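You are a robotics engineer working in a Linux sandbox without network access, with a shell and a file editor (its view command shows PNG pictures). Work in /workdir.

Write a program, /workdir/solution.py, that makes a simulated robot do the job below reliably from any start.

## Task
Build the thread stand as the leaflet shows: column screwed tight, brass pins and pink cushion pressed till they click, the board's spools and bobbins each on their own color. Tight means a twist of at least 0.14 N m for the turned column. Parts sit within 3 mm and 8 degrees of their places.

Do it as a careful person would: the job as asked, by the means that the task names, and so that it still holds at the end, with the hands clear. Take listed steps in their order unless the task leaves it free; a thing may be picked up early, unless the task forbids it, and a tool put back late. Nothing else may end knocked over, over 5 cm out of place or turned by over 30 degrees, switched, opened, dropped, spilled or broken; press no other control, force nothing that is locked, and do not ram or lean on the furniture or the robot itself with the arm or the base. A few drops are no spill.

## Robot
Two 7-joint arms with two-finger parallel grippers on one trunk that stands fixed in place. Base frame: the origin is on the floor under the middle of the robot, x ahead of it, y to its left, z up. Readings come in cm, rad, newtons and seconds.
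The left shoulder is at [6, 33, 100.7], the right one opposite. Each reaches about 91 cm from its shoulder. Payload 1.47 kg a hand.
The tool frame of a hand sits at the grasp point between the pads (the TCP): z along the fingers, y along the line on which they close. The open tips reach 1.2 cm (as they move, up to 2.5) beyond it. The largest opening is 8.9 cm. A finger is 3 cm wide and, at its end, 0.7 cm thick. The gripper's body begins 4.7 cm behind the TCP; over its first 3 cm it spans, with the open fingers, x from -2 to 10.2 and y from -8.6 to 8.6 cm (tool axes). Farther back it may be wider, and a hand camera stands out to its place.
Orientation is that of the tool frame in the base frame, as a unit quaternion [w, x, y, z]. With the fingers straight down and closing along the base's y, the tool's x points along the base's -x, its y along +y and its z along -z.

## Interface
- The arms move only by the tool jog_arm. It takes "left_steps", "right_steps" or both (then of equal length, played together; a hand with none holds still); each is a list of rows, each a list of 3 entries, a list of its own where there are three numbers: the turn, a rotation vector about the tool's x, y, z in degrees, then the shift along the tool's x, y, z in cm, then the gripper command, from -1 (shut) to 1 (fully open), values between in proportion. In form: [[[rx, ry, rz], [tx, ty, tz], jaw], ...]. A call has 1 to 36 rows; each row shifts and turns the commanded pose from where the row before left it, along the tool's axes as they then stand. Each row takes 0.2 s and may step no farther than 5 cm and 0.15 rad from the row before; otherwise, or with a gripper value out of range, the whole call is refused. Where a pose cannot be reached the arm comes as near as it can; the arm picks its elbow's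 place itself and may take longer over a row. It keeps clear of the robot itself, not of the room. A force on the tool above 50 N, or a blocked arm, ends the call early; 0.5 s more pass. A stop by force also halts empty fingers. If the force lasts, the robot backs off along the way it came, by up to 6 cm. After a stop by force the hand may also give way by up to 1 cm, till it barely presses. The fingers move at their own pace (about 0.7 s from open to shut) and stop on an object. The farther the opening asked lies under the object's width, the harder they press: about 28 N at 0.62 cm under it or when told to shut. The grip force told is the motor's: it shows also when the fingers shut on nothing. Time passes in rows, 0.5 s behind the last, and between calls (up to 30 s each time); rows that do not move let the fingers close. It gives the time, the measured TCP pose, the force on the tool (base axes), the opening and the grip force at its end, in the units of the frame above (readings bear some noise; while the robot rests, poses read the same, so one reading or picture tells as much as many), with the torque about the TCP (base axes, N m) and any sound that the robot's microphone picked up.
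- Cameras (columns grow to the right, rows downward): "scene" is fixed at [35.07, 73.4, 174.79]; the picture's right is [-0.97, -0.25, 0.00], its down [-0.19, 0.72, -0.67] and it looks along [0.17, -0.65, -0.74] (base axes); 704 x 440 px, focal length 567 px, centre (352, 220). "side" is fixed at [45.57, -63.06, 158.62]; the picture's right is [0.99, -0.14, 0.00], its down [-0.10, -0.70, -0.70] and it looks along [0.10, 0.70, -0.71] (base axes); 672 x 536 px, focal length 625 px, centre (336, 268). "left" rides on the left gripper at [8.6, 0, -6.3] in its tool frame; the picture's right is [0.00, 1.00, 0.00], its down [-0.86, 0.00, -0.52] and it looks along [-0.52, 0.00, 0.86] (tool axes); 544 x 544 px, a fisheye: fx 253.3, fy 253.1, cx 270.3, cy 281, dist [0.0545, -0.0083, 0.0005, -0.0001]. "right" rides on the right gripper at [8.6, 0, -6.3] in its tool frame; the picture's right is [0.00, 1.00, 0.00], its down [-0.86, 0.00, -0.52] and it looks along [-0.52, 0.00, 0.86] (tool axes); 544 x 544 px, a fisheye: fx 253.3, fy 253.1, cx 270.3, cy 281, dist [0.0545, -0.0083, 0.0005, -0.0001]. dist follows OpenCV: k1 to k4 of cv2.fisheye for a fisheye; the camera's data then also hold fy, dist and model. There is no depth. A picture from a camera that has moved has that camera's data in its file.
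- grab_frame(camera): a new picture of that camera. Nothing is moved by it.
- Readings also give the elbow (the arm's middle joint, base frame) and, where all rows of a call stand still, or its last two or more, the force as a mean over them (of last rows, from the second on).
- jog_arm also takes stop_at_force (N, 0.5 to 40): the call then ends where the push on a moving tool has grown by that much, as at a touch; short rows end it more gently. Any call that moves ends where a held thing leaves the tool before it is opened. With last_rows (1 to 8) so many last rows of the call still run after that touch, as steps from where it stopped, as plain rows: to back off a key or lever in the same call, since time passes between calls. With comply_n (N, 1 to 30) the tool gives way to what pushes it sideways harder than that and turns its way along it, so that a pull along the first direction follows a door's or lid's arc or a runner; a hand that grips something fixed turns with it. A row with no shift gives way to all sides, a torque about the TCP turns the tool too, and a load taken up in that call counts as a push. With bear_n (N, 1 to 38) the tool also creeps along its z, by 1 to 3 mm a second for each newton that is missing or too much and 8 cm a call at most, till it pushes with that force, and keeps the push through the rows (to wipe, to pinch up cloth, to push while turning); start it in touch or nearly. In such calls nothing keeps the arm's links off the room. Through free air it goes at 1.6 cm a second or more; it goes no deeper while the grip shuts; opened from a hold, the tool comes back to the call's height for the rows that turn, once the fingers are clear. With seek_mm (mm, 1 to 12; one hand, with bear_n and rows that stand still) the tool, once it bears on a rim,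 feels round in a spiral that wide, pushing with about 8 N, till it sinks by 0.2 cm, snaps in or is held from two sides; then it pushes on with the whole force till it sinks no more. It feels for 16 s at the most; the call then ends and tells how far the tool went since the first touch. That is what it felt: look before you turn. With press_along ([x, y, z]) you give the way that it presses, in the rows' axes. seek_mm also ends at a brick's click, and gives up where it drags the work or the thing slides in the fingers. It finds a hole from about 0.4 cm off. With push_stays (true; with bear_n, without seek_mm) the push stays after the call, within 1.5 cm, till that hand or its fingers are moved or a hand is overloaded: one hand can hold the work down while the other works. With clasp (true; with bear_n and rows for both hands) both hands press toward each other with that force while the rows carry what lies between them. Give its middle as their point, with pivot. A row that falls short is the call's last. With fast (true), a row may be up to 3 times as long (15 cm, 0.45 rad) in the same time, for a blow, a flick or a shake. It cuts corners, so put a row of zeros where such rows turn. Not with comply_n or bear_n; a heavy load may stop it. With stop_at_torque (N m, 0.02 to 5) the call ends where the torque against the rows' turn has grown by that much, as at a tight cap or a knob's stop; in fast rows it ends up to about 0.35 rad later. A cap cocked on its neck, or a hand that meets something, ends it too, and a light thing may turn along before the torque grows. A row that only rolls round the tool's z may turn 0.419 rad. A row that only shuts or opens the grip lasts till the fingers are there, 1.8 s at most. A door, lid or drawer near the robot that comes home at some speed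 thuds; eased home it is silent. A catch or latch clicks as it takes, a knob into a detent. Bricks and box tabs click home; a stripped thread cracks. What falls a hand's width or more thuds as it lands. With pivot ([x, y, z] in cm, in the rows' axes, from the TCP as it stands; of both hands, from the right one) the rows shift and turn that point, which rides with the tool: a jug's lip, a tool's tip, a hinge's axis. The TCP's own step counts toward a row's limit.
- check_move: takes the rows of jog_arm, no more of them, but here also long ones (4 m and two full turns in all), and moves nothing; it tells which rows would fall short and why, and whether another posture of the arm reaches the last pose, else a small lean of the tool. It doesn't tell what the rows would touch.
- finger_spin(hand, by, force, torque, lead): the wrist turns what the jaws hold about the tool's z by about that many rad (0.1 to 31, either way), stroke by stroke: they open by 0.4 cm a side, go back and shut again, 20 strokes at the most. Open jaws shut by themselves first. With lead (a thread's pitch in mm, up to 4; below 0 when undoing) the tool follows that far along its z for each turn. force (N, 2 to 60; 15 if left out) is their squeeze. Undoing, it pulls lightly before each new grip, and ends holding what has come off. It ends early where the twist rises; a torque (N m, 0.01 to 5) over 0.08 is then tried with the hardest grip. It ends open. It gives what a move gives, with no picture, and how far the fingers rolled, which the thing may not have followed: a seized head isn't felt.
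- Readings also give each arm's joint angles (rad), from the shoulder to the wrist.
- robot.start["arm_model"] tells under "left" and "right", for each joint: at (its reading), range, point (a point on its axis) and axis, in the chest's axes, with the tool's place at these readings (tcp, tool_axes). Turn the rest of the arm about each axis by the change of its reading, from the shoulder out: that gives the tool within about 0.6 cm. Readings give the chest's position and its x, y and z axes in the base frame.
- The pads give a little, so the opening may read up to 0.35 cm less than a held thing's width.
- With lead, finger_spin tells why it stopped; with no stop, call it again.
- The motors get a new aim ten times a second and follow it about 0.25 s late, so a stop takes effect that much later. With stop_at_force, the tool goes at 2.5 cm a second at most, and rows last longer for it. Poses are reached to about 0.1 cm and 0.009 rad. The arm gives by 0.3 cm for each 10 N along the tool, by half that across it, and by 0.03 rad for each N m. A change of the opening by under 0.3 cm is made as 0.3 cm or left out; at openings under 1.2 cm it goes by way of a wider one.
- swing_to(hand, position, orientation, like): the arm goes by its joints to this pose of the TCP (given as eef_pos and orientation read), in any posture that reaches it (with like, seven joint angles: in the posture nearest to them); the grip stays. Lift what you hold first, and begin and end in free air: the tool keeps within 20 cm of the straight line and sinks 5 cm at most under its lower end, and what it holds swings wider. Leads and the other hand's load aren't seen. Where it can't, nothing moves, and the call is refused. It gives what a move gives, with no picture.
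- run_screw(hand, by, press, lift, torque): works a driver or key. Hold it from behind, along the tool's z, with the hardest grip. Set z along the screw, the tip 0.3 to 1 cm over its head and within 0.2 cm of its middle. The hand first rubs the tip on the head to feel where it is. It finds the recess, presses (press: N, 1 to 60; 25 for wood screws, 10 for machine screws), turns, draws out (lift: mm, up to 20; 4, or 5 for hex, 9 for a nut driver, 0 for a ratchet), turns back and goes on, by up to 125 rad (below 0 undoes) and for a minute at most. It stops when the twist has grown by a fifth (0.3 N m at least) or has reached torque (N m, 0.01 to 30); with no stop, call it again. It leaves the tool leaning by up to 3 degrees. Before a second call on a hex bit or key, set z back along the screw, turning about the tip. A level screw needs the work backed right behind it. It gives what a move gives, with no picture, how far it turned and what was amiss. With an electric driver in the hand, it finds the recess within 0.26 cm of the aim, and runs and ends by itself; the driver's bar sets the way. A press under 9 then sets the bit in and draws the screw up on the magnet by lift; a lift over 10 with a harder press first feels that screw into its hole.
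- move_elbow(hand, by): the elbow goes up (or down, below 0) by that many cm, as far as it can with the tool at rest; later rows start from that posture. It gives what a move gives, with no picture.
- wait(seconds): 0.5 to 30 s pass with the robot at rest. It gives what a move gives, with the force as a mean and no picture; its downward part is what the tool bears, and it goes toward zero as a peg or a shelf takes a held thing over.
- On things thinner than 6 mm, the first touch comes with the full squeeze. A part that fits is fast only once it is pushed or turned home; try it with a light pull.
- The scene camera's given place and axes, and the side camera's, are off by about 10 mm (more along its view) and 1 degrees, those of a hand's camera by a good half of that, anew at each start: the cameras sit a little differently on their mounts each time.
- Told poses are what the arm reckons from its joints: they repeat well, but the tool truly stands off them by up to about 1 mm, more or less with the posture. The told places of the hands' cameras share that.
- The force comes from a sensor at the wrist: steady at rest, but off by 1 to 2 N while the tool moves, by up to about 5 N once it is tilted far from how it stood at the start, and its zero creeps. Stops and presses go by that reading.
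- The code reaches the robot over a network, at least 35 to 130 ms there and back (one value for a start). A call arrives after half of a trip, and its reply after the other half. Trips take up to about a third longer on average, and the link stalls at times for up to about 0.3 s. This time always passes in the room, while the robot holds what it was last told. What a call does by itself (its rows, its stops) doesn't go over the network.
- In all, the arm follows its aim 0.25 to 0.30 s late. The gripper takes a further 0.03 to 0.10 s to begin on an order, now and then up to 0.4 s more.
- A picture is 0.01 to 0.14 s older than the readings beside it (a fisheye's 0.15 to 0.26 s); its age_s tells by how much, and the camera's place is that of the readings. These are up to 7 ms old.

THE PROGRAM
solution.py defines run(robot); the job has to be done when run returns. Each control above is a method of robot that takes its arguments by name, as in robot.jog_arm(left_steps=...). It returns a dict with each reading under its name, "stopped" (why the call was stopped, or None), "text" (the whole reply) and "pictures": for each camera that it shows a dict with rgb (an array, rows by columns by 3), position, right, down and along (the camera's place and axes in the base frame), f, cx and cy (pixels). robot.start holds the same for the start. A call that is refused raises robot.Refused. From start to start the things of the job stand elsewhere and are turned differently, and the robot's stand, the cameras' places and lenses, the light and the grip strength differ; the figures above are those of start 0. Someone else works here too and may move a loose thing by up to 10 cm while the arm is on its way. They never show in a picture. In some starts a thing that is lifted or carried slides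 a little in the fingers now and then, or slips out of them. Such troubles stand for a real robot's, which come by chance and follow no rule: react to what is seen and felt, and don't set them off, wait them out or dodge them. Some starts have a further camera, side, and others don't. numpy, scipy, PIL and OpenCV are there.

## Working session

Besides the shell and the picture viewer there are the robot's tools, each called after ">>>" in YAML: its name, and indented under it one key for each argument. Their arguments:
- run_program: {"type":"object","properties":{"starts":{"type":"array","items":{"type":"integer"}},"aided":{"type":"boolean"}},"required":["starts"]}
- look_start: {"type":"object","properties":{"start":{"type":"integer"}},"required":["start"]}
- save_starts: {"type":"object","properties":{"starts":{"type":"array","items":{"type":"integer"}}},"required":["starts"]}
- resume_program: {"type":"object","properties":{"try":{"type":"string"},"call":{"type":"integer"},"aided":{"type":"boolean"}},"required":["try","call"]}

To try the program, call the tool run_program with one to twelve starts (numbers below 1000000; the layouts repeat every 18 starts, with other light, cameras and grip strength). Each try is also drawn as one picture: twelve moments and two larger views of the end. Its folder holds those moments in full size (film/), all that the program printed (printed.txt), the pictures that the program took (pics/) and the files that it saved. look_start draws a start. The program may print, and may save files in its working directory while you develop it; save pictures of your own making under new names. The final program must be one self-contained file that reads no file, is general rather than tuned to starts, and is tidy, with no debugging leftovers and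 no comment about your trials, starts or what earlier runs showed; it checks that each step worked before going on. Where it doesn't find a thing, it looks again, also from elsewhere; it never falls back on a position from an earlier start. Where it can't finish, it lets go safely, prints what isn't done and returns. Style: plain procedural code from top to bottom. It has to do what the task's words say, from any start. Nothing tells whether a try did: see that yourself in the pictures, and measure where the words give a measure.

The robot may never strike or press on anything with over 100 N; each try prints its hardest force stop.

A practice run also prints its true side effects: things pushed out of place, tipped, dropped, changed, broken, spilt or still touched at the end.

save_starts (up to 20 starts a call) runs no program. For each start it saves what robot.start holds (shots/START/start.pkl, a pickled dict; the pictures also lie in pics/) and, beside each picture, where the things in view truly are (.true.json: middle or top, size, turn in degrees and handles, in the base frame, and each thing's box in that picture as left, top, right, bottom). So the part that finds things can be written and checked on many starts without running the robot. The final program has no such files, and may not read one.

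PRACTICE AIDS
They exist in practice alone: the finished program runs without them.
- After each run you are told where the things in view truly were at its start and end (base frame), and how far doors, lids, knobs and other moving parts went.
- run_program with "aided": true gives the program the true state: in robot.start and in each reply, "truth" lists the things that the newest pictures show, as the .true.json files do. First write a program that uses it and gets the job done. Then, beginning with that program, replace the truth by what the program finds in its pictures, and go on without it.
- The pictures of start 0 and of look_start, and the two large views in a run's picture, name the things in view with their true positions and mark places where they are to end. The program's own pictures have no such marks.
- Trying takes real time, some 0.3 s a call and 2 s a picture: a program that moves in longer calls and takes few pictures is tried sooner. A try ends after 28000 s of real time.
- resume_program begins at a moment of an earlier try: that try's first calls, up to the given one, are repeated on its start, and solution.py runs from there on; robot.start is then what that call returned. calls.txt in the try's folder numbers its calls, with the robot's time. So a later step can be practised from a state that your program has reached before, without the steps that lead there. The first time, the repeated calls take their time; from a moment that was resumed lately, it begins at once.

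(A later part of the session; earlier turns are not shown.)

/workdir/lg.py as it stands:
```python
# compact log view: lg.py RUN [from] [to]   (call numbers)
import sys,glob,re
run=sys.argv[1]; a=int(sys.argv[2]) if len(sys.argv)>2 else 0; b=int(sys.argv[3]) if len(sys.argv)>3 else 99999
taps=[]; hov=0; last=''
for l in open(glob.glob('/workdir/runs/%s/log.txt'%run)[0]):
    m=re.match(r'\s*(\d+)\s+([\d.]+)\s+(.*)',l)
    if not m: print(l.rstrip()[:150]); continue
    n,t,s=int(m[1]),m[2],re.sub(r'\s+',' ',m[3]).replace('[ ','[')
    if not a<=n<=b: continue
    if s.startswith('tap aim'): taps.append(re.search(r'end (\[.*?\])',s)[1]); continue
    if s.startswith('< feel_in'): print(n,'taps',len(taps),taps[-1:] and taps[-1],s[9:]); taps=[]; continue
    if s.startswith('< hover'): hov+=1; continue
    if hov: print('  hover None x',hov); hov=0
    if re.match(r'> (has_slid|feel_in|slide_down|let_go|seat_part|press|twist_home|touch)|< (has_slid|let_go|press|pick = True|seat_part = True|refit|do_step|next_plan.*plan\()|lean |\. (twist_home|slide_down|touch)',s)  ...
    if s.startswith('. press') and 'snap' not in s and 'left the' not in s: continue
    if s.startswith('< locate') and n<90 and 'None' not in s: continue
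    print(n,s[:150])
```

```bash
cd /workdir && python lg.py 030_start9 100 | cut -c1-170 | tail -90
```

```text
223 > look_closer [5] pin [-1.38 -9.43 -1.75] [1. 0.04 0. ] m0.36 c0.22
232 < locate [8] pin [-1.38 -9.43 -1.75] [1. 0.04 0. ] m0.36 c0.22 = pin [-1.6 -9.46 -1.75] [1. 0.03 -0. ] m0.47 c0.55
232 < look_closer = None
232 < search = None
232 > pick plan(left pin 6.7 w0.50+1.3 slant 14 lean 15 roll -6 final)
237 seen_again pin [-5.87 -12.46 1.8 ] [-0. 0. 1.] -> [0.01 0.04 -0. ] m0.60 c0.57 true-est [0. -0.07 0.03] tilt 0
243 PRACTICE DROP pin [-2.86 -10.26 5.45] [-0.01 -0.01 1. ] m0.60 c0.57 4 10
244 < travel left [67.86 0. 98.33] = False
  hover None x 1
244 < seat_part = None
244 > search 
261 on seat pin 4 False true-est [0.14 8.15 0.03] tilt 0
261 < locate [5] pin = pin [-2.95 -10.17 1.8 ] [-0. -0. 1.] m0.36 c0.50
261 < search = None
261 > pick plan(left pin 6.7 w0.50+1.3 slant 14 lean 15 roll 5 final)
266 seen_again pin [-2.95 -10.17 1.8 ] [-0. -0. 1.] -> [0.13 -0.03 -0. ] m0.41 c0.36 true-est [-0.13 0. 0.03] tilt 0
275 longer -0.009951521231215565
277 taps 2 [-0.01 0.01 0.84]  = True
284 . press [67.86 0.03 94.66] F [-0.7 0.5 9.5] T [-0.03 -0.06 -0.01] w 0.48 26.4 snap 
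290 < seat_part = None
290 > pick plan(right pin 6.7 w0.50+1.3 slant 15 lean 14 roll 4 final)
296 seen_again pin [-5.81 -26.89 1.8 ] [0. -0. 1.] -> [0.05 0.02 -0. ] m0.55 c0.57 true-est [-0.13 -0.02 0.03] tilt 0
305 longer -0.009659235858862303
307 taps 2 [0.04 0.06 0.87]  = True
313 . press [59.79 8.14 94.63] F [-0.8 -1.2 8.7] T [0.13 -0.11 0.03] w 0.48 25.9 snap 
319 < seat_part = None
319 > pick plan(right pin 1.0 w0.50+0.6 slant 90 lean 0 roll -24 RELAY)
319 < way_out right [60.87 -5.52 89.37] 1.15 = None
319 < reach_around right pin [-1.6 -9.46 -1.75] [1. 0.03 -0. ] [60.87 -5.52 89.37] 1.15 = None
319 < pick = False
319 > pick plan(right pin 0.2 w0.50+0.6 slant 90 lean 0 roll -24 RELAY)
319 < way_out right [60.87 -5.52 89.37] 1.15 = None
319 < reach_around right pin [-1.6 -9.46 -1.75] [1. 0.03 -0. ] [60.87 -5.52 89.37] 1.15 = None
319 < pick = False
319 > pick plan(right pin -0.6 w0.50+0.6 slant 90 lean 0 roll -24 RELAY)
319 < way_out right [60.87 -5.52 89.37] 1.15 = None
319 < reach_around right pin [-1.6 -9.46 -1.75] [1. 0.03 -0. ] [60.87 -5.52 89.37] 1.15 = None
319 < pick = False
319 > pick plan(right pin -1.4 w0.50+0.6 slant 90 lean 0 roll -24 RELAY)
319 < way_out right [60.87 -5.52 89.37] 1.15 = None
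319 < reach_around right pin [-1.6 -9.46 -1.75] [1. 0.03 -0. ] [60.87 -5.52 89.37] 1.15 = None
319 < pick = False
319 > pick plan(right pin -2.2 w0.50+0.6 slant 90 lean 0 roll -24 RELAY)
319 < way_out right [60.87 -5.52 89.37] 1.15 = None
319 < reach_around right pin [-1.6 -9.46 -1.75] [1. 0.03 -0. ] [60.87 -5.52 89.37] 1.15 = None
319 < pick = False
319 > pick plan(right pin -3.0 w0.50+0.6 slant 90 lean 0 roll -24 RELAY)
319 < way_out right [60.87 -5.52 89.37] 1.15 = None
319 < reach_around right pin [-1.6 -9.46 -1.75] [1. 0.03 -0. ] [60.87 -5.52 89.37] 1.15 = None
319 < pick = False
319 > search 
411 < locate [30] pin = pin [-1.49 -9.47 -1.75] [1. 0.04 -0. ] m0.58 c0.75
411 < search = None
411 < next_plan pin = None
411 > search 
505 < locate [30] pin = pin [-1.49 -9.47 -1.75] [1. 0.04 -0. ] m0.54 c0.78
505 > look_closer [30] pin [-1.49 -9.47 -1.75] [1. 0.04 -0. ] m0.54 c0.78
516 < locate [33] pin [-1.49 -9.47 -1.75] [1. 0.04 -0. ] m0.54 c0.78 = pin [-1.48 -9.47 -1.75] [1. 0.04 -0. ] m0.52 c0.73
516 < look_closer = None
516 < search = None
516 < next_plan pin = None
516 > search 
527 joints right [2.56 0.53 -2.35 2.68 0.92 0.25 -0.55] 
527 > unwind right
529 joints right [2.05 0.97 -2.94 2.55 0.78 1.19 -0.54] 
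530 < unwind = None
538 joints right [-1.29 -0.28 1.91 1.9 0.13 0.94 0.59] 
541 joints right [-1.21 0.01 1.74 2.04 -0.13 0.95 0.6 ] 
544 joints right [-1.59 0.45 1.98 2.19 -0.55 1.04 0.67] 
547 joints right [-2.13 0.85 2.07 2.47 -1.03 0.81 0.55] 
547 > unwind right
549 joints right [-2.53 1.26 2.52 2.41 -0.71 1.35 0.49] 
550 < unwind = None
618 < locate [30] pin = pin [-1.49 -9.48 -1.75] [1. 0.04 -0. ] m0.56 c0.79
618 < search = None
618 < next_plan pin = None
618 > search 
712 < locate [30] pin = pin [-1.51 -9.47 -1.75] [1. 0.04 -0. ] m0.56 c0.80
712 < search = None
712 < next_plan pin = None
712 > search 
802 joints left [1.76 -0.23 -1.99 2.05 -0.13 0.5 -0.2 ] 
805 joints left [2.36 -0.31 -2.31 1.98 -0.58 0.37 0.43] 
805 > unwind left
807 joints left [2.05 0.92 -2.92 2.48 0.7 1.23 -0.56] 
808 < unwind = None
811 < locate [30] pin = pin [-1.5 -9.46 -1.75] [1. 0.04 -0. ] m0.56 c0.78
811 < search = None
811 < next_plan pin = None
813 end; real 1400 s
```

```bash
cd /workdir && cat src/c_parts.py; cat shotlib.py
```

```text
# ---------------------------------------------------------------- finding the parts

@functools.cache
def shape_of(kind):
    """A kind's profile with the outward normals of its stretches, and a map of what is solid."""
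    corners = np.array([row[:2] for row in PROFILES[kind]], float)
    steps = np.diff(corners, axis=0)
    solid = np.zeros((600, 200), np.uint8)
    cv2.fillPoly(solid, [np.round((corners + (0, 0.2)) * 50).astype(np.int32)], 1)
    return dict(corners=corners, normals=unit(steps[:, ::-1] * (1, -1)), lengths=np.linalg.norm(steps, axis=1),
                paints=[row[2] for row in PROFILES[kind][:-1]], solid=cv2.erode(solid, np.ones((5, 5), np.uint8)) > 0)


def outline_of(kind, eye):
    """Points and tangents of the edges that show from an eye, all in the part's own frame."""
    shape = shape_of(kind)
    corners, normals, paints = shape["corners"], shape["normals"], shape["paints"]
    points, tangents = [], []
    for i in range(1, len(normals)):
        outward = ring(int(np.clip(corners[i, 0] * 18, 10, 40)))
        circle = corners[i, 0] * outward + corners[i, 1] * UP
        before, after = (np.sum((n[0] * outward + n[1] * UP) * (eye - circle), axis=1) > 0
                         for n in normals[i - 1:i + 1])
        marked = paints[i - 1] != paints[i] or normals[i - 1] @ normals[i] < 0.4
        keep = (before | after) if marked else (before != after)
        points.append(circle[keep])
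        tangents.append(np.cross(UP, outward)[keep])
    for (r0, z0), (r1, z1), (out, up), length in zip(corners, corners[1:], normals, shape["lengths"]):
        cosine = (r0 - up * (eye[2] - z0) / out) / max(np.hypot(*eye[:2]), 1e-6) if abs(out) > 0.05 else 2
        for side in (-1, 1) if abs(cosine) < 1 and length > 0.4 else ():
            angle = np.arctan2(eye[1], eye[0]) + side * np.arccos(cosine)
            ends = np.array([(r * np.cos(angle), r * np.sin(angle), z) for r, z in ((r0, z0), (r1, z1))])
            count = int(length / 0.3)
            points.append(ends[0] + (ends[1] - ends[0]) * (np.arange(count)[:, None] + 0.5) / count)
            tangents.append(np.tile(unit(ends[1] - ends[0]), (count, 1)))
    points, tangents = np.concatenate(points), np.concatenate(tangents)
    sight = points[:, None] + unit(eye - points)[:, None] * np.geomspace(0.12, 10, 28)[:, None]
    cells = np.stack([np.hypot(sight[..., 0], sight[..., 1]), sight[..., 2] + 0.2], axis=-1) * 50
    seen = ~pixel_values(shape["solid"], cells).any(axis=1)
    return points[seen], tangents[seen]


@functools.cache
def surface_of(kind):
    """Patches of a kind's painted surface: points (from its middle), normals with areas, paints."""
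    shape = shape_of(kind)
    grain = np.sqrt(radius_of(kind) * length_of(kind)) / 3.2
    points, normals, paints = [], [], []
    for a, b, normal, length, paint in zip(shape["corners"], shape["corners"][1:], shape["normals"],
                                           shape["lengths"], shape["paints"]):
        rows = int(np.ceil(length / grain))
        for row in range(rows if paint and length > 0.2 else 0):
            radius, height = a + (b - a) * (row + 0.5) / rows
            outward = ring(max(4, int(2 * np.pi * radius / grain))) @ turn(len(points) * UP)
            area = 2 * np.pi * radius * length / rows / len(outward) * (3 if paint in ("dark", "white") else 1)
            points.append(radius * outward + (height - length_of(kind) / 2) * UP)
            normals.append((normal[0] * outward + normal[1] * UP) * area)
            paints += [paint] * len(outward)
    return np.concatenate(points).astype(np.float32), np.concatenate(normals).astype(np.float32), np.array(paints)


def paint_of(part):
    return part.get("colour") or dict(pin="brass", cushion="pink").get(part["kind"], "wood")


def blot(job, view, points):
    """The pixels that a convex body through these points covers."""
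    mask = np.zeros(view["shape"], np.uint8)
    pixels = project(view, camera_of(job, view), points)
    cv2.fillConvexPoly(mask, cv2.convexHull(np.clip(pixels, -999, 999).round().astype(np.int32)), 1)
    return cv2.dilate(mask, np.ones((3, 3), np.uint8)) > 0


def evidence_for(job, view, part):
    """For each paint of a part, how far each pixel speaks for the part (1) or against it (-1)."""
    evidence = {}
    eye = camera_of(job, view)[0]
    others = [(other, blot(job, view, part_balls(other)[:, :3])) for other in other_parts(job, part)
              if np.linalg.norm(middle_of(other) - eye) < 60]
    for name in set(surface_of(part["kind"])[2]):
        paint = paint_of(part) if name == "own" else name
        share = view["paint"][paint].astype(np.float32) / 255
        known = np.zeros(view["shape"], bool)
        dot = HOLES.get("yellow" if paint == "brass" else paint)
        if dot:
            known |= blot(job, view, on_base(job, (*dot, 0) + (DOT_RADIUS + 0.15) * ring(24)))
        if paint == "wood":
            plate = np.clip(9.5 * ring(48), -6.6, 6.6)[:, None] - np.outer((0, 2), UP)
            known |= blot(job, view, on_stand(job, plate).reshape(-1, 3))
            for hole in HOLES.values():
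                known &= ~blot(job, view, on_base(job, (*hole, 0) + (DOT_RADIUS - 0.3) * ring(24)))
        for other, covered in others:
            if paint_of(other) == paint or {paint_of(other), paint} in ({"wood", "pink"}, {"yellow", "brass"}):
                known |= covered
        against = (1 - share) * (0.3 if paint in ("dark", "white", "brass") else 1)
        if part["kind"] == "bobbin":
            against *= 1 - 0.8 * (view["paint"]["white"] > 127)
        evidence[name] = (share * ~known - against) * view["clear"]
    return evidence


def cover_of(job, views, evidence, kind, middles, axes):
    """For poses of a part: how much of its paint the views confirm, and how much they should show."""
    points, normals, paints = surface_of(kind)
    frames = frame_along(axes).astype(np.float32).transpose(0, 2, 1)
    points, normals = middles[:, None].astype(np.float32) + points @ frames, normals @ frames
    confirmed, due = np.zeros(len(middles)), np.zeros(len(middles))
    for view, maps in zip(views, evidence):
        camera = [a.astype(np.float32) for a in camera_of(job, view)]
        sight = camera[0] - points
        size = np.maximum(np.einsum("nmi,nmi->nm", normals, sight), 0) / np.einsum("nmi,nmi->nm", sight, sight) ** 1.25
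        pixels = project(view, camera, points)
        due += (size * pixel_values(view["clear"], pixels)).sum(axis=1)
        for name, image in maps.items():
            confirmed += (size[:, paints == name] * pixel_values(image, pixels[:, paints == name])).sum(axis=1)
    return confirmed, due


def on_leaflet(x, y):
    return (x > LEAFLET["foot"][0] - 0.5) & (np.abs(y) < LEAFLET["half_width"])


def likely_places(job, views, evidence, part, count):
    """The places on and about the board at which the views agree most on the part's paint.

    Wood hardly shows on the base, so a wooden part that was lost is always looked for there too.
    """
    name = "own" if "colour" in part else paint_of(part)
    x, y, z = np.meshgrid(np.arange(-15, 24, 0.4), np.arange(-50, 50, 0.4), np.arange(-2.6, 3.6, 0.6), indexing="ij")
    grid = on_stand(job, np.stack([x, y, z], axis=-1)).astype(np.float32)
    votes, voters = np.zeros(x.shape, np.float32), np.zeros(x.shape, np.float32)
    for view, maps in zip(views, evidence):
        camera = [a.astype(np.float32) for a in camera_of(job, view)]
        pixels = project(view, camera, grid)
        weight = pixel_values(view["clear"], pixels) / np.sum((grid - camera[0]) ** 2, axis=-1) ** 2 * 25 ** 4
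        votes += weight * np.maximum(pixel_values(maps[name], pixels), 0)
        voters += weight
    blur = (0.4, 0.4, 2.0) if part["kind"] == "pin" else min(radius_of(part["kind"]), 1.5) * np.array([1.4, 1.4, 0.9])
    votes = ndimage.gaussian_filter((votes / (voters + 0.3)) ** 2, blur)
    votes[on_leaflet(x, y) | (np.hypot(x - WOOL_CONE["foot"][0], y - WOOL_CONE["foot"][1]) < 6)] = 0
    if part["kind"] == "pin":
        votes[box_distance(np.stack([x, y, 0 * z - 1], axis=-1), RACK) < 0] *= 6
    places = list(on_base(job, 3 * ring(4))) if name == "wood" and "was" in part else []
    for _ in range(count):
        best = np.unravel_index(votes.argmax(), votes.shape)
        if votes[best] > 0.02:
            places.append(grid[best].astype(float))
        votes[np.hypot(x - x[best], y - y[best]) < 3.5] = 0
    return places


def views_of(job, views, point, count=6):
    """The views that show a point best."""
    eyes = [camera_of(job, view) for view in views]
    seen = [(np.linalg.norm(eye[0] - point), i) for i, (view, eye) in enumerate(zip(views, eyes))
            if pixel_values(view["clear"], project(view, eye, point + 0.8 * ring(4))).any()]
    return [i for distance, i in sorted(seen)[:count] if distance < 2 * min(seen)[0] + 4]


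def at_rest(job, part, middles, axes):
    """These middles of a part, raised or lowered till it lies on the fixtures or on top of a standing part."""
    kind = part["kind"]
    rims = part_balls(dict(kind=kind, axis=UP, foot=-length_of(kind) / 2 * UP))[:, :3]
    points = in_stand(job, middles[:, None] + rims @ frame_along(axes).transpose(0, 2, 1))
    floor = np.full(points.shape[:-1], TABLE[2][1])
    for box in FIXTURES:
        over = np.all([(points[..., i] > box[i][0] + 0.35) & (points[..., i] < box[i][1] - 0.35)
                       for i in (0, 1)], axis=0)
        if kind == "pin" and box is RACK:
            over &= np.abs(axes[:, 2:]) < 0.95
        floor[over] = np.maximum(floor[over], box[2][1])
    for other in other_parts(job, part):
        if abs(other["axis"][2]) > 0.95 and "pin" not in (kind, other["kind"]):
            over = np.linalg.norm((middles - middle_of(other))[:, :2], axis=1) < radius_of(other["kind"])
            floor[over] = np.maximum(floor[over], in_stand(job, middle_of(other))[2] + length_of(other["kind"]) / 2)
    return middles + (floor - points[..., 2]).max(axis=1)[:, None] * UP


def poses_by_paint(job, views, evidence, part, place):
    """Distinct poses near a place that explain the paint in the views, the best first."""
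    rng, kind = np.random.default_rng(0), part["kind"]
    axes = np.concatenate([[UP] * 3, ring(16), unit(ring(6) + 2 * UP), unit(ring(6) + 0.7 * UP), [-UP]])
    middles = np.tile(place, (len(axes), 1))
    for step, tilt, tries in ((0.6, 0, 30), (0.35, 0.15, 16), (0.2, 0.12, 20), (0.12, 0.08, 24), (0.06, 0.04, 24)):
        moves = rng.normal(size=(3, len(axes), tries, 3)) * (np.arange(tries) > 0)[:, None]
        middles = middles[:, None] + step * (moves[0] + moves[1] * axes[:, None] * length_of(kind) / 3)
        axes = unit(axes[:, None] + moves[2] * tilt * (np.arange(tries) % 2)[:, None]).reshape(-1, 3)
        middles = at_rest(job, part, middles.reshape(-1, 3), axes)
        scores = cover_of(job, views, evidence, kind, middles, axes)[0].reshape(-1, tries)
        order = np.argsort(-scores.max(axis=1))[:max(8, len(scores) * 2 // 3)]
        middles, axes = (a.reshape(-1, tries, 3)[order, scores[order].argmax(axis=1)] for a in (middles, axes))
    poses, least = [], max(0.5 * scores.max(), 0)
    for middle, axis, score in zip(middles, axes, scores[order].max(axis=1)):
        for way in (1,) if KINDS[kind]["two_way"] else (1, -1):
            likeness = [pose["axis"] @ axis * way for pose in poses]
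            if max(np.abs(likeness) if KINDS[kind]["two_way"] else likeness, default=0) < 0.96 and score > least:
                poses.append(placed(part, middle - way * axis * length_of(kind) / 2, way * axis))
    return poses[:4]


def in_sight(job, eye, points):
    """Which points no fixture hides from an eye."""
    eye, points = in_stand(job, eye), in_stand(job, points) + 0.1 * UP
    boxes = np.array(FIXTURES)
    crossings = (boxes - eye[:, None]) / (points - eye + 1e-9)[:, None, :, None]
    enter, leave = crossings.min(axis=3).max(axis=2), crossings.max(axis=3).min(axis=2)
    return ~((enter < leave) & (enter > 0) & (enter < 1)).any(axis=1)


def edge_marks(job, view, part, reach):
    """The part's outline in its own frame, with the nearest edges of a view, their normals and weights.

    Near a camera the normals are shortened, so that a misfit of 1 stays about a millimetre.
    """
    camera, frame = camera_of(job, view), frame_along(part["axis"])
    points, tangents = outline_of(part["kind"], (camera[0] - part["foot"]) @ frame)
    pixels, normals = normals_of(view, camera, part["foot"] + points @ frame.T, tangents @ frame.T)
    clear = pixel_values(view["clear"], pixels) & in_sight(job, camera[0], part["foot"] + points @ frame.T)
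    if not clear.any():
        return view, points[:0], pixels[:0], normals[:0], np.zeros(0)
    scale = max(1, 0.085 * view["focal"][0] / np.linalg.norm(camera[0] - middle_of(part)))
    edges, strength = nearest_edges(view, pixels[clear], normals[clear], reach * scale)
    return view, points[clear], edges, normals[clear] / scale, np.clip(strength / 0.3 - 0.2, 0, 1)


def fit_to_edges(job, views, part, reaches, slack=(1.0, 0.5), axes=np.eye(3)):
    """Moves a part onto the edges in the views; "match" tells which share of its outline is there.

    slack is how far its place (cm) and its axis (rad) are in doubt beforehand, along the given axes.
    """
    half = length_of(part["kind"]) / 2 * UP
    first = part

    def moved(values):
        frame = turn(values[3:] @ frame_along(part["axis"]).T[:2]) @ frame_along(part["axis"])
        return middle_of(part) + values[:3], frame

    def misfits(values):
        middle, frame = moved(values)
        seen = [np.sum((project(view, camera_of(job, view), middle + (points - half) @ frame.T) - edges) * normals,
                       axis=1) for view, points, edges, normals, _ in marks]
        return np.concatenate(seen + [2 * (middle - middle_of(first)) @ axes / slack[0],
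                                      2 * (frame[:, 2] - first["axis"]) @ axes / slack[1]])

    for reach in reaches:
        marks = [edge_marks(job, view, part, reach) for view in views]
        strength = np.concatenate([mark[4] for mark in marks])
        values = np.zeros(5)
        offsets = misfits(values)
        slopes = np.array([misfits(nudge) - offsets for nudge in np.eye(5) * 1e-3]).T / 1e-3
        for _ in range(5):
            left = (offsets + slopes @ values)[:-6]
            weights = np.sqrt(np.r_[strength / (1 + (left / (0.3 * reach)) ** 2), np.ones(6)])
            values = np.linalg.lstsq(slopes * weights[:, None], -offsets * weights, rcond=None)[0]
        middle, frame = moved(values)
        part = placed(part, middle - frame @ half, frame[:, 2])
    return dict(part, match=np.sum(strength * np.exp(-(left / 0.8) ** 2)) / max(len(left), 20), outline=len(left))


def fit_resting(job, views, part, reaches):
    """Fits a part to the edges; it is taken to stand or lie level unless a tilt fits clearly better."""
    kind = part["kind"]
    free = fit_to_edges(job, views, part, reaches)
    standing = abs(free["axis"][2]) > 0.7
    level = UP * np.sign(free["axis"][2]) if standing else unit(free["axis"] * (1, 1, 0))
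    if kind == "column" and not standing:
        level = unit(level - 0.025 * UP)
    middle = at_rest(job, part, middle_of(free)[None], level[None])[0]
    if angle_between(level, free["axis"]) > min(15 / radius_of(kind), 20) or abs(middle[2] - middle_of(free)[2]) > 0.7:
        return free
    pose = placed(free, middle - level * length_of(kind) / 2, level)
    pose = fit_to_edges(job, views, pose, (3, 2, 1.5), ((1, 1, 0.01), 0.001 if standing else (0.5, 0.5, 0.001)))
    return pose if pose["match"] > free["match"] - 0.1 else free


def rated(job, views, part, evidence=None):
    """A fitted pose with its "cover", the share of its paint that is confirmed, and its "quality" in all."""
    evidence = evidence or [evidence_for(job, view, part) for view in views]
    confirmed, due = cover_of(job, views, evidence, part["kind"], middle_of(part)[None], part["axis"][None])
    cover = confirmed[0] / max(due[0], 1e-6)
    return dict(part, cover=cover, quality=cover + 4 * part["match"])


def best_pose(poses, least):
    """The best of these rated poses, or None if none is better than the least quality asked."""
    return max((pose for pose in poses if pose["quality"] > least), key=lambda pose: pose["quality"], default=None)


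def best_along(job, views, evidence, part):
    """The best place of a thin part along its own axis, which its edges alone hardly tell."""
    poses = [placed(part, part["foot"] + step * part["axis"], part["axis"]) for step in np.arange(-1.6, 1.7, 0.2)]
    poses = [rated(job, views, fit_to_edges(job, views, pose, (1.5,), (0.05, 0.01)), evidence) for pose in poses]
    return max(poses, key=lambda pose: pose["quality"] + pose["cover"])


def is_borne(job, part):
    """Whether a pose rests on the fixtures or on another part, as a loose thing must."""
    middle = middle_of(part)
    lift = at_rest(job, part, middle[None], part["axis"][None])[0, 2] - middle[2]
    leans = scene_distance(job, part_balls(part)[:, :3], other_parts(job, part)).min() < 0.4
    x, y, _ = in_stand(job, middle)
    return x > TABLE[0][0] - 0.5 and not on_leaflet(x, y) and lift < 0.8 and (lift > -0.8 or leans)


def locate(job, views, part):
    """The part as the views show it, or None."""
    evidence = [evidence_for(job, view, part) for view in views]
    best = None
    for place in likely_places(job, views, evidence, part, 5):
        chosen = views_of(job, views, place)
        near, maps = [views[i] for i in chosen], [evidence[i] for i in chosen]
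        for pose in poses_by_paint(job, near, maps, part, place) if len(near) > 1 else ():
            pose = rated(job, near, fit_resting(job, near, pose, (3, 3, 2, 1.5)), maps)
            if part["kind"] == "pin" and abs(pose["axis"][2]) < 0.99 and pose["quality"] > GONE:
                pose = rated(job, near, fit_resting(job, near, best_along(job, near, maps, pose), (1.5,)), maps)
            plausible = pose["match"] > 0.18 and pose["cover"] > 0 and is_borne(job, pose)
            if plausible and pose["quality"] > (best["quality"] if best else FOUND):
                best = pose
    if best is not None and KINDS[part["kind"]]["two_way"] and best["axis"] @ (UP + 0.3 * part.get("axis", UP)) < 0:
        best = reversed_part(best)
    return best


def seen_again(job, views, part, slack=(0.25, 0.25, 0.04), least=STILL_THERE):
    """The part, corrected a little by these views, or None if it isn't where it should be."""
    pose = rated(job, views, fit_to_edges(job, views, part, (3, 2, 1.5), (slack, 0.03)))
    return pose if min(pose["quality"], 6 * pose["match"]) > least else None


def well_in_view(job, view, part):
    """Whether a view shows the place of a part from near and with nothing before it."""
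    camera, points = camera_of(job, view), part_balls(part)[:, :3]
    line = middle_of(part) + (camera[0] - middle_of(part)) * np.linspace(0.02, 0.6, 30)[:, None]
    free = min((part_distance(line, other).min() for other in other_parts(job, part)), default=9)
    shown = pixel_values(view["clear"], project(view, camera, points)) & in_sight(job, camera[0], points)
    near = np.linalg.norm(camera[0] - middle_of(part)) < 30
    return near and free > 0.6 * radius_of(part["kind"]) and shown.mean() > 0.75
import pickle,sys,glob,os,time
import numpy as np, cv2
np.set_printoptions(precision=2,suppress=True,linewidth=200)
for f in 'a_head b_hand c_look c_parts d_plan e_survey f_steps x_truth'.split(): exec(open('/workdir/src/%s.py'%f).read())
def shots(run):
    return pickle.load(open(glob.glob('/workdir/runs/%s/shots.pkl'%run)[0],'rb'))
def restore(s):
    job=pickle.loads(s['job']); h=s['hand']; [(p.setdefault('searches',0),p.setdefault('failed',())) for p in job['parts']]
    q=Rotation.from_matrix(s['tool'][1]).as_quat()
    job['reading']={h+'_orientation':[q[3],*q[:3]],h+'_eef_pos':s['tool'][0]+job['offset'][h],h+'_width':s['width']}
    p=dict(s); p['rgb']=cv2.imdecode(s['jpg'],1)
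    v=make_view(job,h,p,s['tool'],s['width']); v['rgb']=p['rgb']
    return job,v
def true_of(s,part):
    ts=[t for t in truth_parts(s.get('truth') or []) if name_of(t)==name_of(part)]
    return min(ts,key=lambda t:np.linalg.norm(middle_of(t)-middle_of(part))) if ts else None
def outline(job,v,im,part,col=(0,255,0),k=1,o=(0,0)):
    cam=camera_of(job,v); fr=frame_along(part['axis'])
    pts,_=outline_of(part['kind'],(cam[0]-part['foot'])@fr)
    for x,y in project(v,cam,part['foot']+pts@fr.T): cv2.circle(im,(int((x+.5-o[0])*k),int((y+.5-o[1])*k)),1,col,-1)
def crop(job,v,parts,half=90,k=1.6,centre=None):
    c=project(v,camera_of(job,v),middle_of(parts[0]) if centre is None else centre); o=np.clip(c-half,0,544-2*half).astype(int)
    im=cv2.resize(v['rgb'][o[1]:o[1]+2*half,o[0]:o[0]+2*half,::-1],None,fx=k,fy=k,interpolation=cv2.INTER_CUBIC)
    for p,col in zip(parts,[(0,255,0),(255,0,255),(0,255,255)]): outline(job,v,im,p,col,k,o)
    return im
def sheet(ims,name,cols=5):
    ims=ims+[0*ims[0]]*(-len(ims)%cols)
    cv2.imwrite('/workdir/v/'+name,np.vstack([np.hstack(ims[i:i+cols]) for i in range(0,len(ims),cols)]))
def views_in(S,a,b):
    """views of the shots with call numbers a..b, made with the job of the last one"""
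    L=[s for s in S if a<=s['n']<=b]; job,_=restore(L[-1]); V=[]; T=[]
    for s in L:
        p=dict(s); p['rgb']=cv2.imdecode(s['jpg'],1); v=make_view(job,s['hand'],p,s['tool'],s['width']); v['rgb']=p['rgb']; V.append(v)
        for t in truth_parts(s.get('truth') or []):
            if not any(name_of(u)==name_of(t) and np.linalg.norm(middle_of(u)-middle_of(t))<.5 for u in T): T.append(t)
    return job,V,T
def paint_crop(job,v,centre,name,half,k):
    c=project(v,camera_of(job,v),centre); o=np.clip(c-half,0,544-2*half).astype(int)
    return cv2.cvtColor(cv2.resize(v['paint'][name][o[1]:o[1]+2*half,o[0]:o[0]+2*half],None,fx=k,fy=k),cv2.COLOR_GRAY2BGR)
```

```bash
cd /workdir && cat src/b_hand.py
```

```text
# ---------------------------------------------------------------- the hand and what it may touch

def tip_reach(width):
    """How far the finger tips stand beyond the TCP at this opening."""
    return np.sqrt(5.5 ** 2 - (width / 2 - 0.9) ** 2) - 3.0


def finger_balls(width):
    """Balls (x, y, z, radius) in the tool frame that fill both fingers."""
    pad, tip = width / 2, tip_reach(width)
    balls = [(x, pad + y, tip, 0) for x in (-1.5, 0, 1.5) for y in (0, 0.7)]
    balls += [(x, pad + 0.35, tip - z, 0.35) for x in (-1.15, -0.55, 0, 0.55, 1.15) for z in (0.5, 1.2)]
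    balls += [(x, pad + 0.48, tip - z, 0.48) for x in (-1.05, 0, 1.05) for z in (2.0, 2.7, 3.4)]
    balls += [(x, pad + 0.7, tip - 4.3, 0.7) for x in (-0.9, 0, 0.9)]
    return np.array([(x, side * y, z, r) for x, y, z, r in balls for side in (-1, 1)])


def body_balls(width):
    """Balls that fill the links, the gripper's body, its camera and the wrist."""
    pad, tip = width / 2, tip_reach(width)
    bend = np.arcsin((pad - 0.9) / 5.5) + 0.42
    knuckle = np.array([3.5 + 5 * np.sin(bend), -9.1 + 5 * np.cos(bend)])
    joint, root = np.array([pad + 2.6, tip - 6.1]), np.array([pad + 1.1, tip - 4.6])
    links = [(0, *knuckle, 0.9), (0, *(knuckle + joint) / 2, 0.9), (0, *(knuckle + (3.5, -9.1)) / 2, 0.9)]
    links += [(x, *at, 0.9) for x in (-0.7, 0.7) for at in (joint, root, (joint + root) / 2, (root + (2, -7.6)) / 2)]
    balls = [(x, side * y, z, r) for x, y, z, r in links for side in (-1, 1)]
    balls += [(x, y, -5.6, 1.0) for x in (-1.5, -0.5, 0.5, 1.5) for y in np.linspace(-4.2, 4.2, 8)]
    balls += [(0, -2.6, -8, 3.0), (0, 0, -8, 3.0), (0, 2.6, -8, 3.0), (0, -1.7, -11, 3.5), (0, 1.7, -11, 3.5)]
    balls += [(0, 0, -14, 4.4), (0, 0, -17, 5.4), (0, 0, -21, 5), (0, 0, -25, 5)]
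    balls += [(-4.4, y, z, 1.5) for y in (-0.8, 0.8) for z in (-8.6, -10.9)]
    balls += [(9.2, 0, -7.9, 2.2), (7.2, 0, -9.9, 0.8), (5.9, 0, -10.9, 0.8), (4.6, 0, -11.9, 0.8)]
    return np.array(balls)


def hand_balls(width):
    return np.concatenate([finger_balls(width), body_balls(width)])


def part_balls(part):
    """Points on the rims of a part, as balls without size."""
    outward = ring(10) @ frame_along(part["axis"]).T
    points = [part["foot"] + height * part["axis"] + radius * outward
              for radius, low, high in KINDS[part["kind"]]["hull"]
              for height in np.linspace(low, high, 2 + int((high - low) / 1.5))]
    return np.pad(np.concatenate(points), ((0, 0), (0, 1)))


def ball_clearance(job, positions, frames, balls, parts):
    """For each tool pose, the least room between these balls and the scene."""
    least = []
    for i in range(0, len(positions), 500):
        points = positions[i:i + 500, None] + balls[:, :3] @ frames[i:i + 500].transpose(0, 2, 1)
        least.append((scene_distance(job, points, parts) - balls[:, 3]).min(axis=1))
    return np.concatenate(least) if least else np.zeros(0)


def hand_clearance(job, positions, frames, width, load=None):
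    """For each tool pose, the least room round the hand and its load."""
    parts = other_parts(job, load)
    room = ball_clearance(job, positions, frames, hand_balls(width), parts)
    for sag in (0, SAG / 2) if load else ():
        room = np.minimum(room, ball_clearance(job, positions - sag * UP, frames, part_balls(load), parts))
    return room


def wrist_clearance(job, positions, frames):
    """The room under the last joint, which may hang 7.6 cm below the axis of a leaning tool."""
    along = frames[:, :, 2]
    joint = positions - 24.7 * along - 7.6 * (UP - along * along[:, 2:])
    return scene_distance(job, joint, other_parts(job)) - 6.0


def reach_margin(job, hand, positions, frames):
    """How much farther the arm could stretch at these tool poses."""
    along = frames[..., 2]
    wrist = positions - 24.7 * along - job["shoulder"][hand]
    axial = np.sum(wrist * along, axis=-1)
    radial = np.sqrt(np.maximum(np.sum(wrist ** 2, axis=-1) - axial ** 2, 0))
    return 64.6 - np.hypot(axial, radial - 7.6)


def bearing(job, hand, positions):
    offset = positions - job["shoulder"][hand]
    return np.arctan2(offset[..., 1], offset[..., 0])


def coordinates(job, hand, positions, frames):
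    """Tool poses as (x, y, z, lean about x, lean about y, roll); roll counts from the arm's bearing."""
    along = frames[..., 2]
    lean = unit(np.cross(-UP, along)) * np.arccos(np.clip(-along[..., 2:], -1, 1))
    side = np.einsum("...ji,...j->...i", turn(lean), frames[..., 0])
    roll = np.arctan2(side[..., 1], side[..., 0]) - bearing(job, hand, positions)
    return np.concatenate([positions, lean[..., :2], ((roll + np.pi) % (2 * np.pi) - np.pi)[..., None]], axis=-1)


def poses_at(job, hand, coords):
    positions = coords[..., :3]
    yaw = coords[..., 5] + bearing(job, hand, positions)
    lean = np.concatenate([coords[..., 3:5], 0 * coords[..., :1]], axis=-1)
    return positions, turn(lean) @ turn(yaw[..., None] * UP) @ FINGERS_DOWN


def comfort(job, hand, positions, frames, rise):
    """How well the arm can take these poses and rise from them; -inf where it cannot."""
    coords = coordinates(job, hand, positions, frames)
    reach = np.minimum(reach_margin(job, hand, positions, frames),
                       reach_margin(job, hand, positions + rise * UP, frames))
    lean, roll = np.degrees(np.hypot(coords[:, 3], coords[:, 4])), np.degrees(np.abs(coords[:, 5]))
    score = 0.3 * np.minimum(reach, 2.5) - (lean / 60) ** 2 - 0.4 * (roll / 140) ** 2
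    return np.where((reach > 0.6) & (roll < 145), score, -np.inf)


# ---------------------------------------------------------------- moving

def call(job, control, **arguments):
    reply = getattr(job["robot"], control)(**arguments)
    job["reading"] = reply
    job["heard"] += str(reply.get("heard", ""))
    for hand, load in job["load"].items():
        if load and job["jaw"][hand] == -1 and width_of(job, hand) < 0.4 * load["width"]:
            print(f"The {name_of(load)} has slipped out of the fingers.")
            job["load"][hand] = None
    return reply


def side_of(hand):
    return 1 if hand == "left" else -1


def pose_of(job, hand):
    w, x, y, z = job["reading"][hand + "_orientation"]
    return job["reading"][hand + "_eef_pos"] - job["offset"][hand], Rotation.from_quat([x, y, z, w]).as_matrix()


def present(job, hand):
    """The hand's coordinates; the wrist's joints tell on which side a roll near a half turn lies."""
    coords, joints = coordinates(job, hand, *pose_of(job, hand)), job["reading"][hand + "_joint angles"]
    coords[5] += 2 * np.pi * np.round(((joints[4] + joints[6]) * side_of(hand) - coords[5]) / (2 * np.pi))
    return coords


def width_of(job, hand):
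    return job["reading"][hand + "_width"]


def force_on(job, hand):
    return np.array(job["reading"].get(hand + "_mean force", job["reading"][hand + "_force"]))


def rows_through(job, hand, positions, frames):
    """The rows that lead from the present pose through these poses."""
    position, frame = pose_of(job, hand)
    rows = []
    for next_position, next_frame in zip(positions, frames):
        rotation = Rotation.from_matrix(frame.T @ next_frame).as_rotvec(degrees=True)
        rows.append([rotation.tolist(), ((next_position - position) @ frame).tolist(), job["jaw"][hand]])
        position, frame = next_position, next_frame
    return rows


def still_rows(job, hand, count):
    return [[[0, 0, 0], [0, 0, 0], job["jaw"][hand]] for _ in range(count)]


def cut_up(rotation, offset, jaw):
    """A row in as many pieces as the robot's limits demand."""
    count = 1 + int(max(np.linalg.norm(rotation) / 8.5, np.linalg.norm(offset) / 4.9))
    piece = np.divide(rotation, count)
    return [[piece.tolist(), (offset @ turn(np.radians(piece) * i) / count).tolist(), jaw] for i in range(count)]


def jog(job, hand, rows, **options):
    """Plays rows; returns why they were stopped, or None."""
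    rows = [piece for row in rows for piece in cut_up(*row)]
    for i in range(0, len(rows), 36):
        stopped = call(job, "jog_arm", **{hand + "_steps": rows[i:i + 36]}, **options)["stopped"]
        if stopped:
            return stopped
    return None


def steady_force(job, hand):
    jog(job, hand, still_rows(job, hand, 3))
    return force_on(job, hand)


def shift(job, hand, offset, step=1.0, rest=0, **options):
    """Moves the tool along a straight line without turning it, then rests for so many rows."""
    count = max(1, int(np.ceil(np.linalg.norm(offset) / step)))
    row = [[0, 0, 0], (np.asarray(offset) @ pose_of(job, hand)[1] / count).tolist(), job["jaw"][hand]]
    return jog(job, hand, [row] * count + still_rows(job, hand, rest), **options)


def set_opening(job, hand, width):
    job["jaw"][hand] = float(np.clip(width / 4.44 - 1, -1, 1))
    jog(job, hand, still_rows(job, hand, 1))


def spread(waypoints, step, step_angle):
    """Coordinates along the straight stretches between waypoints, without the first."""
    coords = []
    for a, b in zip(waypoints, waypoints[1:]):
        distance = np.linalg.norm(b[:3] - a[:3])
        angle = np.linalg.norm(b[3:] - a[3:]) + distance / 40
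        count = int(np.ceil(max(distance / step, angle / step_angle, 1e-6)))
        coords += [a + (b - a) * (i + 1) / count for i in range(count)]
    return np.array(coords)


def move_straight(job, hand, position, frame, step=2.0, **options):
    ends = [present(job, hand), coordinates(job, hand, position, frame)]
    return jog(job, hand, rows_through(job, hand, *poses_at(job, hand, spread(ends, step, 0.13))), **options)


def settle_at(job, hand, position, frame, **options):
    """Goes to a nearby pose and corrects what the joints' steps leave over."""
    stopped = move_straight(job, hand, position, frame, **options)
    for _ in range(2):
        if stopped or np.linalg.norm(pose_of(job, hand)[0] - position) < 0.08:
            break
        stopped = move_straight(job, hand, position, frame, **options)
    return stopped


def way_out(job, hand, position, frame, width, load=None):
    """The end of a short straight way from a pose into free air, or None."""
    balls = np.concatenate([hand_balls(width)] + ([part_balls(load)] if load else []))
    back, upward = -frame[:, 2], UP if load else unit(UP - frame[:, 1] * frame[2, 1])
    ways = [back, unit(back + upward), upward][::-1 if load else 1]
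    ways += [unit(back + side * frame[:, 0]) for side in (0.5, -0.5)]
    for room, way in itertools.product((1.3, 0.6), ways):
        positions = position + np.arange(0, 10.1, 0.3)[:, None] * way
        frames = np.tile(frame, (len(positions), 1, 1))
        clear = ball_clearance(job, positions, frames, balls, other_parts(job, load))
        passable = (clear > min(clear[0], 0.2) - 0.08) & (reach_margin(job, hand, positions, frames) > 0.4)
        free = np.flatnonzero(np.logical_and.accumulate(passable) & (clear > room))
        if len(free):
            return positions[max(free[free <= free[0] + (SAG / 0.6 if load else 0)][-1], 1)]
    return None


def withdraw(job, hand):
    """Takes the hand, and its load with it, straight out into free air."""
    position, frame = pose_of(job, hand)
    end = way_out(job, hand, position, frame, width_of(job, hand), job["load"][hand])
    move_straight(job, hand, position + 3 * UP if end is None else end, frame, step=0.8, stop_at_force=25)


def high_route(job, hand, rng, start, goal, boldness):
    """Random waypoints that rise, cross and come down again."""
    first, last = start.copy(), goal.copy()
    level = min(start[2], goal[2]) + rng.uniform(0, 8 + 14 * boldness)
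    for point in (first, last):
        choice = rng.random()
        if choice < 0.25:
            point[:3] -= poses_at(job, hand, point)[1][:, 2] * rng.uniform(2, 8)
        elif choice < 0.4 * boldness + 0.25:
            point[:3] += unit(rng.normal((-0.5, 0, 0.5), (1, 1, 0.4))) * rng.uniform(2, 10)
        else:
            point[2] = max(point[2], level - rng.uniform(0, 8) * rng.integers(2))
    via = first + (last - first) * rng.uniform(0.1, 0.9)
    if rng.random() < 0.7:
        via[2] = max(via[2], level)
        via[:2] += rng.normal((-4, 0), 5) * boldness
        via[3:] = first[3:] + (last[3:] - first[3:]) * rng.random(3)
        heading = bearing(job, hand, via[:3])
        via[3:5] += np.array([np.sin(heading), -np.cos(heading)]) * rng.uniform(0, 0.6) * boldness
    return np.array([start, first, via, (via + last) / 2, last, goal])


def low_route(rng, start, goal, boldness):
    """Random waypoints that stay low till they are next to the goal, and rise only there."""
    first, near = start.copy(), goal.copy()
    first[2] += rng.uniform(0, 6) * boldness
    near[:3] += turn(rng.normal(0, 0.4) * UP) @ unit((start - goal)[:3] * (1, 1, 0)) * rng.uniform(4, 20)
    above = near.copy()
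    above[:2] += (goal - near)[:2] * rng.uniform(0, 0.7)
    near[2] = min(first[2] + rng.uniform(0, 4) * boldness, goal[2])
    near[3:] += (start - goal)[3:] * rng.uniform(0, 1) * rng.integers(2)
    via = first + (near - first) * rng.uniform(0.2, 0.8)
    via[:2] += rng.normal((3, 0), 4) * boldness
    return np.array([start, first, via, near, above, goal])


def routes(job, hand, start, goal, loaded):
    """Waypoint lists from start to goal: first the short ones, and with a load those low and far from the edge."""
    rng = np.random.default_rng(0)
    boldness = np.minimum(np.linspace(0, 2, 400), 1)
    found = [np.linspace(start, goal, 6)] + [high_route(job, hand, rng, start, goal, value) for value in boldness]
    found = np.array(found + [low_route(rng, start, goal, value) for value in boldness if loaded])
    steps, middles = np.diff(found, axis=1), (found[:, 1:, :3] + found[:, :-1, :3]) / 2
    cost = np.linalg.norm(steps[..., :3], axis=2) + 4 * np.linalg.norm(steps[..., 3:], axis=2)
    if loaded:
        height, outward = middles[..., 2] - min(start[2], goal[2]), np.maximum(2 - in_stand(job, middles)[..., 0], 0)
        cost += (height + 0.5) * (0.6 * np.linalg.norm(steps[..., :2], axis=2) + 0.06 * outward * cost)
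    return found[np.argsort(cost.sum(axis=1))]


def in_reach(job, hand, positions, frames):
    """Asks the robot whether the arm can follow these poses."""
    keep = np.unique(np.linspace(len(positions) - 1, 0, min(30, len(positions))).round().astype(int))
    rows = rows_through(job, hand, positions[keep], frames[keep])
    return "fall short" not in job["robot"].check_move(**{hand + "_steps": rows})["text"]


def find_route(job, hand, position, frame, width):
    """Coordinates of a way to this pose on which the hand and its load touch nothing, or None."""
    load = job["load"][hand]
    start, goal = present(job, hand), coordinates(job, hand, position, frame)
    ends = hand_clearance(job, *poses_at(job, hand, np.array([start, goal])), width, load)
    refusals = 0
    for room, waypoints in itertools.product((1.3, 0.6), routes(job, hand, start, goal, load is not None)):
        coords = spread(waypoints, 1.0, 0.07)
        positions, frames = poses_at(job, hand, coords)
        if reach_margin(job, hand, positions, frames).min() < 0.3:
            continue
        if load:
            carried = in_stand(job, positions + frames @ middle_of(load))[:, 0]
            if carried.min() < min(carried[0], carried[-1], BOARD[0][0] + 3) - 0.3:
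                continue
        needed = np.minimum.reduce([ends[0] - 0.15 + 0.2 * np.linalg.norm(positions - start[:3], axis=1),
                                    ends[1] - 0.15 + 0.2 * np.linalg.norm(positions - goal[:3], axis=1),
                                    np.full(len(coords), room)])
        if any((hand_clearance(job, positions[i::4], frames[i::4], width, load) < needed[i::4]).any()
               for i in range(4)):
            continue
        if wrist_clearance(job, positions, frames).min() < 0:
            continue
        if in_reach(job, hand, positions, frames):
            return waypoints
        refusals += 1
        if refusals > 5:
            break
    return None


def follow_route(job, hand, position, frame, opening=None):
    """Takes the hand to a pose through free air; an empty hand may change its opening on the way."""
    width = width_of(job, hand)
    if opening is not None and opening < width - 0.3 and width > 8:
        set_opening(job, hand, opening)
        width = opening
    waypoints = find_route(job, hand, position, frame, width if opening is None else max(width, opening))
    if waypoints is None:
        return False
    if opening is not None:
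        job["jaw"][hand] = float(np.clip(opening / 4.44 - 1, -1, 1))
    coords = spread(waypoints, 2.0 if job["load"][hand] else 3.5, 0.135)
    stopped = jog(job, hand, rows_through(job, hand, *poses_at(job, hand, coords)) + still_rows(job, hand, 2))
    return not stopped and np.linalg.norm(pose_of(job, hand)[0] - position) < 1.0


def parked_pose(job, hand):
    return poses_at(job, hand, np.array([36, 48 * side_of(hand), 112, 0, 0, 0.0]))


def is_wound(job, hand):
    """Whether an empty hand's wrist has flipped or its upper arm has rolled so far that the joints lack room."""
    joints = job["reading"][hand + "_joint angles"]
    return job["load"][hand] is None and (abs(joints[2]) > 2 or (abs(joints[4]) > 1.6 and joints[5] < 0))


def unwind(job, hand):
    """Takes the hand aside and there swings the arm into its plain posture."""
    position, frame = parked_pose(job, hand)
    for kept in ((1, 1, 1), (0, 0, 1), (0, 0, 0)):
        if follow_route(job, hand, *poses_at(job, hand, np.r_[position, present(job, hand)[3:] * kept])):
            x, y, z, w = Rotation.from_matrix(frame).as_quat()
            with contextlib.suppress(job["robot"].Refused):
                call(job, "swing_to", hand=hand, position=position.tolist(), orientation=[w, x, y, z],
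                     like=PLAIN_POSTURE)
                return


def travel(job, hand, position, frame, opening=None):
    """Follows a route to a pose; an arm that has wound itself up is unwound and sent again."""
    for _ in range(2):
        if is_wound(job, hand):
            unwind(job, hand)
        arrived = follow_route(job, hand, position, frame, opening)
        if not is_wound(job, hand):
            break
    return arrived


def park(job, hand):
    position, frame = parked_pose(job, hand)
    return np.linalg.norm(pose_of(job, hand)[0] - position) < 1 or travel(job, hand, position, frame)


def give_way_to(job, hand):
    return park(job, HANDS[1 - HANDS.index(hand)])
```

```bash
cd /workdir && python lg.py 030_start4 100 | grep -v -E "joints|unwind" | cut -c1-150 | awk '/PRACTICE/{f=1} f' | head -120
```

```text
335 PRACTICE DROP pin [-1.8 -15.37 5.48] [0.03 0. 1. ] m0.62 c0.47 6 14
336 < travel right [68. -5.25 98.36] = False
  hover None x 1
336 < seat_part = None
336 > search 
351 on seat pin 4 False true-est [0.13 8.19 0.04] tilt 1
351 < locate [5] pin = pin [-4.98 -15.41 -0.15] [1. -0.02 0. ] m0.58 c0.67
351 > look_closer [5] pin [-4.98 -15.41 -0.15] [1. -0.02 0. ] m0.58 c0.67
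360 < locate [8] pin [-4.98 -15.41 -0.15] [1. -0.02 0. ] m0.58 c0.67 = pin [-5.01 -15.43 -0.15] [1. -0.02 -0. ] m0.60 c0.77
360 < look_closer = None
360 < search = None
360 > pick plan(right pin 6.6 w0.50+1.3 slant 14 lean 15 roll -5 final)
364 seen_again pin [-5.77 -12.54 1.8 ] [-0. -0. 1.] -> [-0.1 -0.01 0. ] m0.60 c0.52 true-est [0.08 -0.07 0.04] tilt 0
369 PRACTICE DROP pin [-4.78 -11.66 5.46] [0.01 0.01 1. ] m0.60 c0.52 3 14
370 < travel right [68. -5.26 98.33] = False
  hover None x 1
370 < seat_part = None
370 > search 
385 on seat pin 4 False true-est [0.13 8.19 0.04] tilt 1
385 < locate [5] pin = None
426 on seat pin 4 False true-est [0.13 8.19 0.04] tilt 1
426 < locate [18] pin = None
426 < search = None
426 > pick plan(right pin 6.6 w0.50+1.3 slant 14 lean 14 roll -5 final)
432 seen_again pin [-5.69 -26.93 1.8 ] [0. -0. 1.] -> [0.1 -0. -0. ] m0.62 c0.55 true-est [-0.15 -0.08 0.04] tilt 0
438 . travel [67.97 -5.74 98.34] F [0.3 0. 1.6] T [-0.04 0.06 -0.01] w 0.0 20.0 the held thing left the tool; the commanded pose is now the 
438 < travel right [67.98 -5.3 98.35] = False
  hover None x 1
438 < seat_part = None
438 > search 
530 < locate [30] pin = pin [2.56 -7.2 -0.17] [-0.08 0.85 0.52] m0.55 c0.77
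530 on seat pin 4 False true-est [-1.57 -3.11 -2.56] tilt 61
530 < locate [30] pin = None
530 > look_closer [30] pin [2.56 -7.2 -0.17] [-0.08 0.85 0.52] m0.55 c0.77
541 < locate [33] pin [2.56 -7.2 -0.17] [-0.08 0.85 0.52] m0.55 c0.77 = pin [2.55 -7.22 -0.11] [-0.08 0.84 0.54] m0.53 c0.81
541 < look_closer = None
541 < search = None
541 > pick plan(right pin 4.7 w0.50+1.3 slant 59 lean 2 roll 71 final)
545 seen_again pin [2.55 -7.22 -0.11] [-0.08 0.84 0.54] -> [-0.05 0.02 -0. ] m0.53 c0.75 true-est [-0.01 -0.09 0.15] tilt 61
553 longer 0.005678147036817904
593 taps 21 [0.19 0.42 0.84]  = True
608 on seat pin 1 True true-est [0.03 0.19 0.44] tilt 4
608 < seat_part = None
608 > click_home pin [4.05 -4.18 3. ] [0. 0. 1.]
614 < touch = [2]
619 . press [67.73 -5.17 97.64] F [0.3 -0.1 14.8] T [0.04 -0.06 -0.04] w 0.0 22.7 snap 
624 < click_home = True
624 > search 
721 < locate [30] pin = None
721 < search = None
721 > pick plan(right pin 4.5 w0.50+1.3 slant 75 lean 15 roll -17 final)
727 seen_again pin [-5.01 -15.43 -0.15] [1. -0.02 -0. ] -> [-0.02 -0.01 -0. ] m0.71 c0.97 true-est [0.05 -0.07 -0.01] tilt 90
737 longer 0.019165544727911765
739 taps 2 [-0.02 0.03 0.7 ]  = True
754 < seat_part = None
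755 > set_down right [12]
  hover None x 12
755 < set_down = None
756 . do_step [58.93 2.95 94.51] F [-0.4 -0.1 5.5] T [-0.17 0.64 -0.02] w 0.48 26.3 the force on the tool changed by as much as was asked; the c
758 > search 
850 < locate [30] pin = pin [-11.3 -9.56 -2.13] [0.65 0.75 0.14] m0.48 c0.10
850 on seat pin 4 False true-est [-0.45 -0.18 0.04] tilt 175
850 < locate [30] pin = None
850 > look_closer [30] pin [-11.3 -9.56 -2.13] [0.65 0.75 0.14] m0.48 c0.10
861 < locate [33] pin [-11.3 -9.56 -2.13] [0.65 0.75 0.14] m0.48 c0.10 = None
861 < look_closer = None
861 < search = None
861 < next_plan pin = None
861 > search 
953 < locate [30] pin = pin [-11.74 -10.08 -2.23] [0.65 0.74 0.17] m0.56 c0.14
953 on seat pin 4 True true-est [-0.45 -0.18 0.04] tilt 175
953 > look_closer [30] pin [-11.74 -10.08 -2.23] [0.65 0.74 0.17] m0.56 c0.14
964 < locate [33] pin [-11.74 -10.08 -2.23] [0.65 0.74 0.17] m0.56 c0.14 = None
964 < look_closer = None
964 < search = None
964 > click_home pin [-4. 4.17 3. ] [0. 0. 1.]
976 < touch = [2]
993 < click_home = True
993 > search 
1085 < locate [30] pin = None
1085 < search = None
1085 < next_plan pin = None
1085 > search 
1179 < locate [30] pin = None
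1179 < search = None
1179 < next_plan pin = None
1181 end; real 1942 s
```

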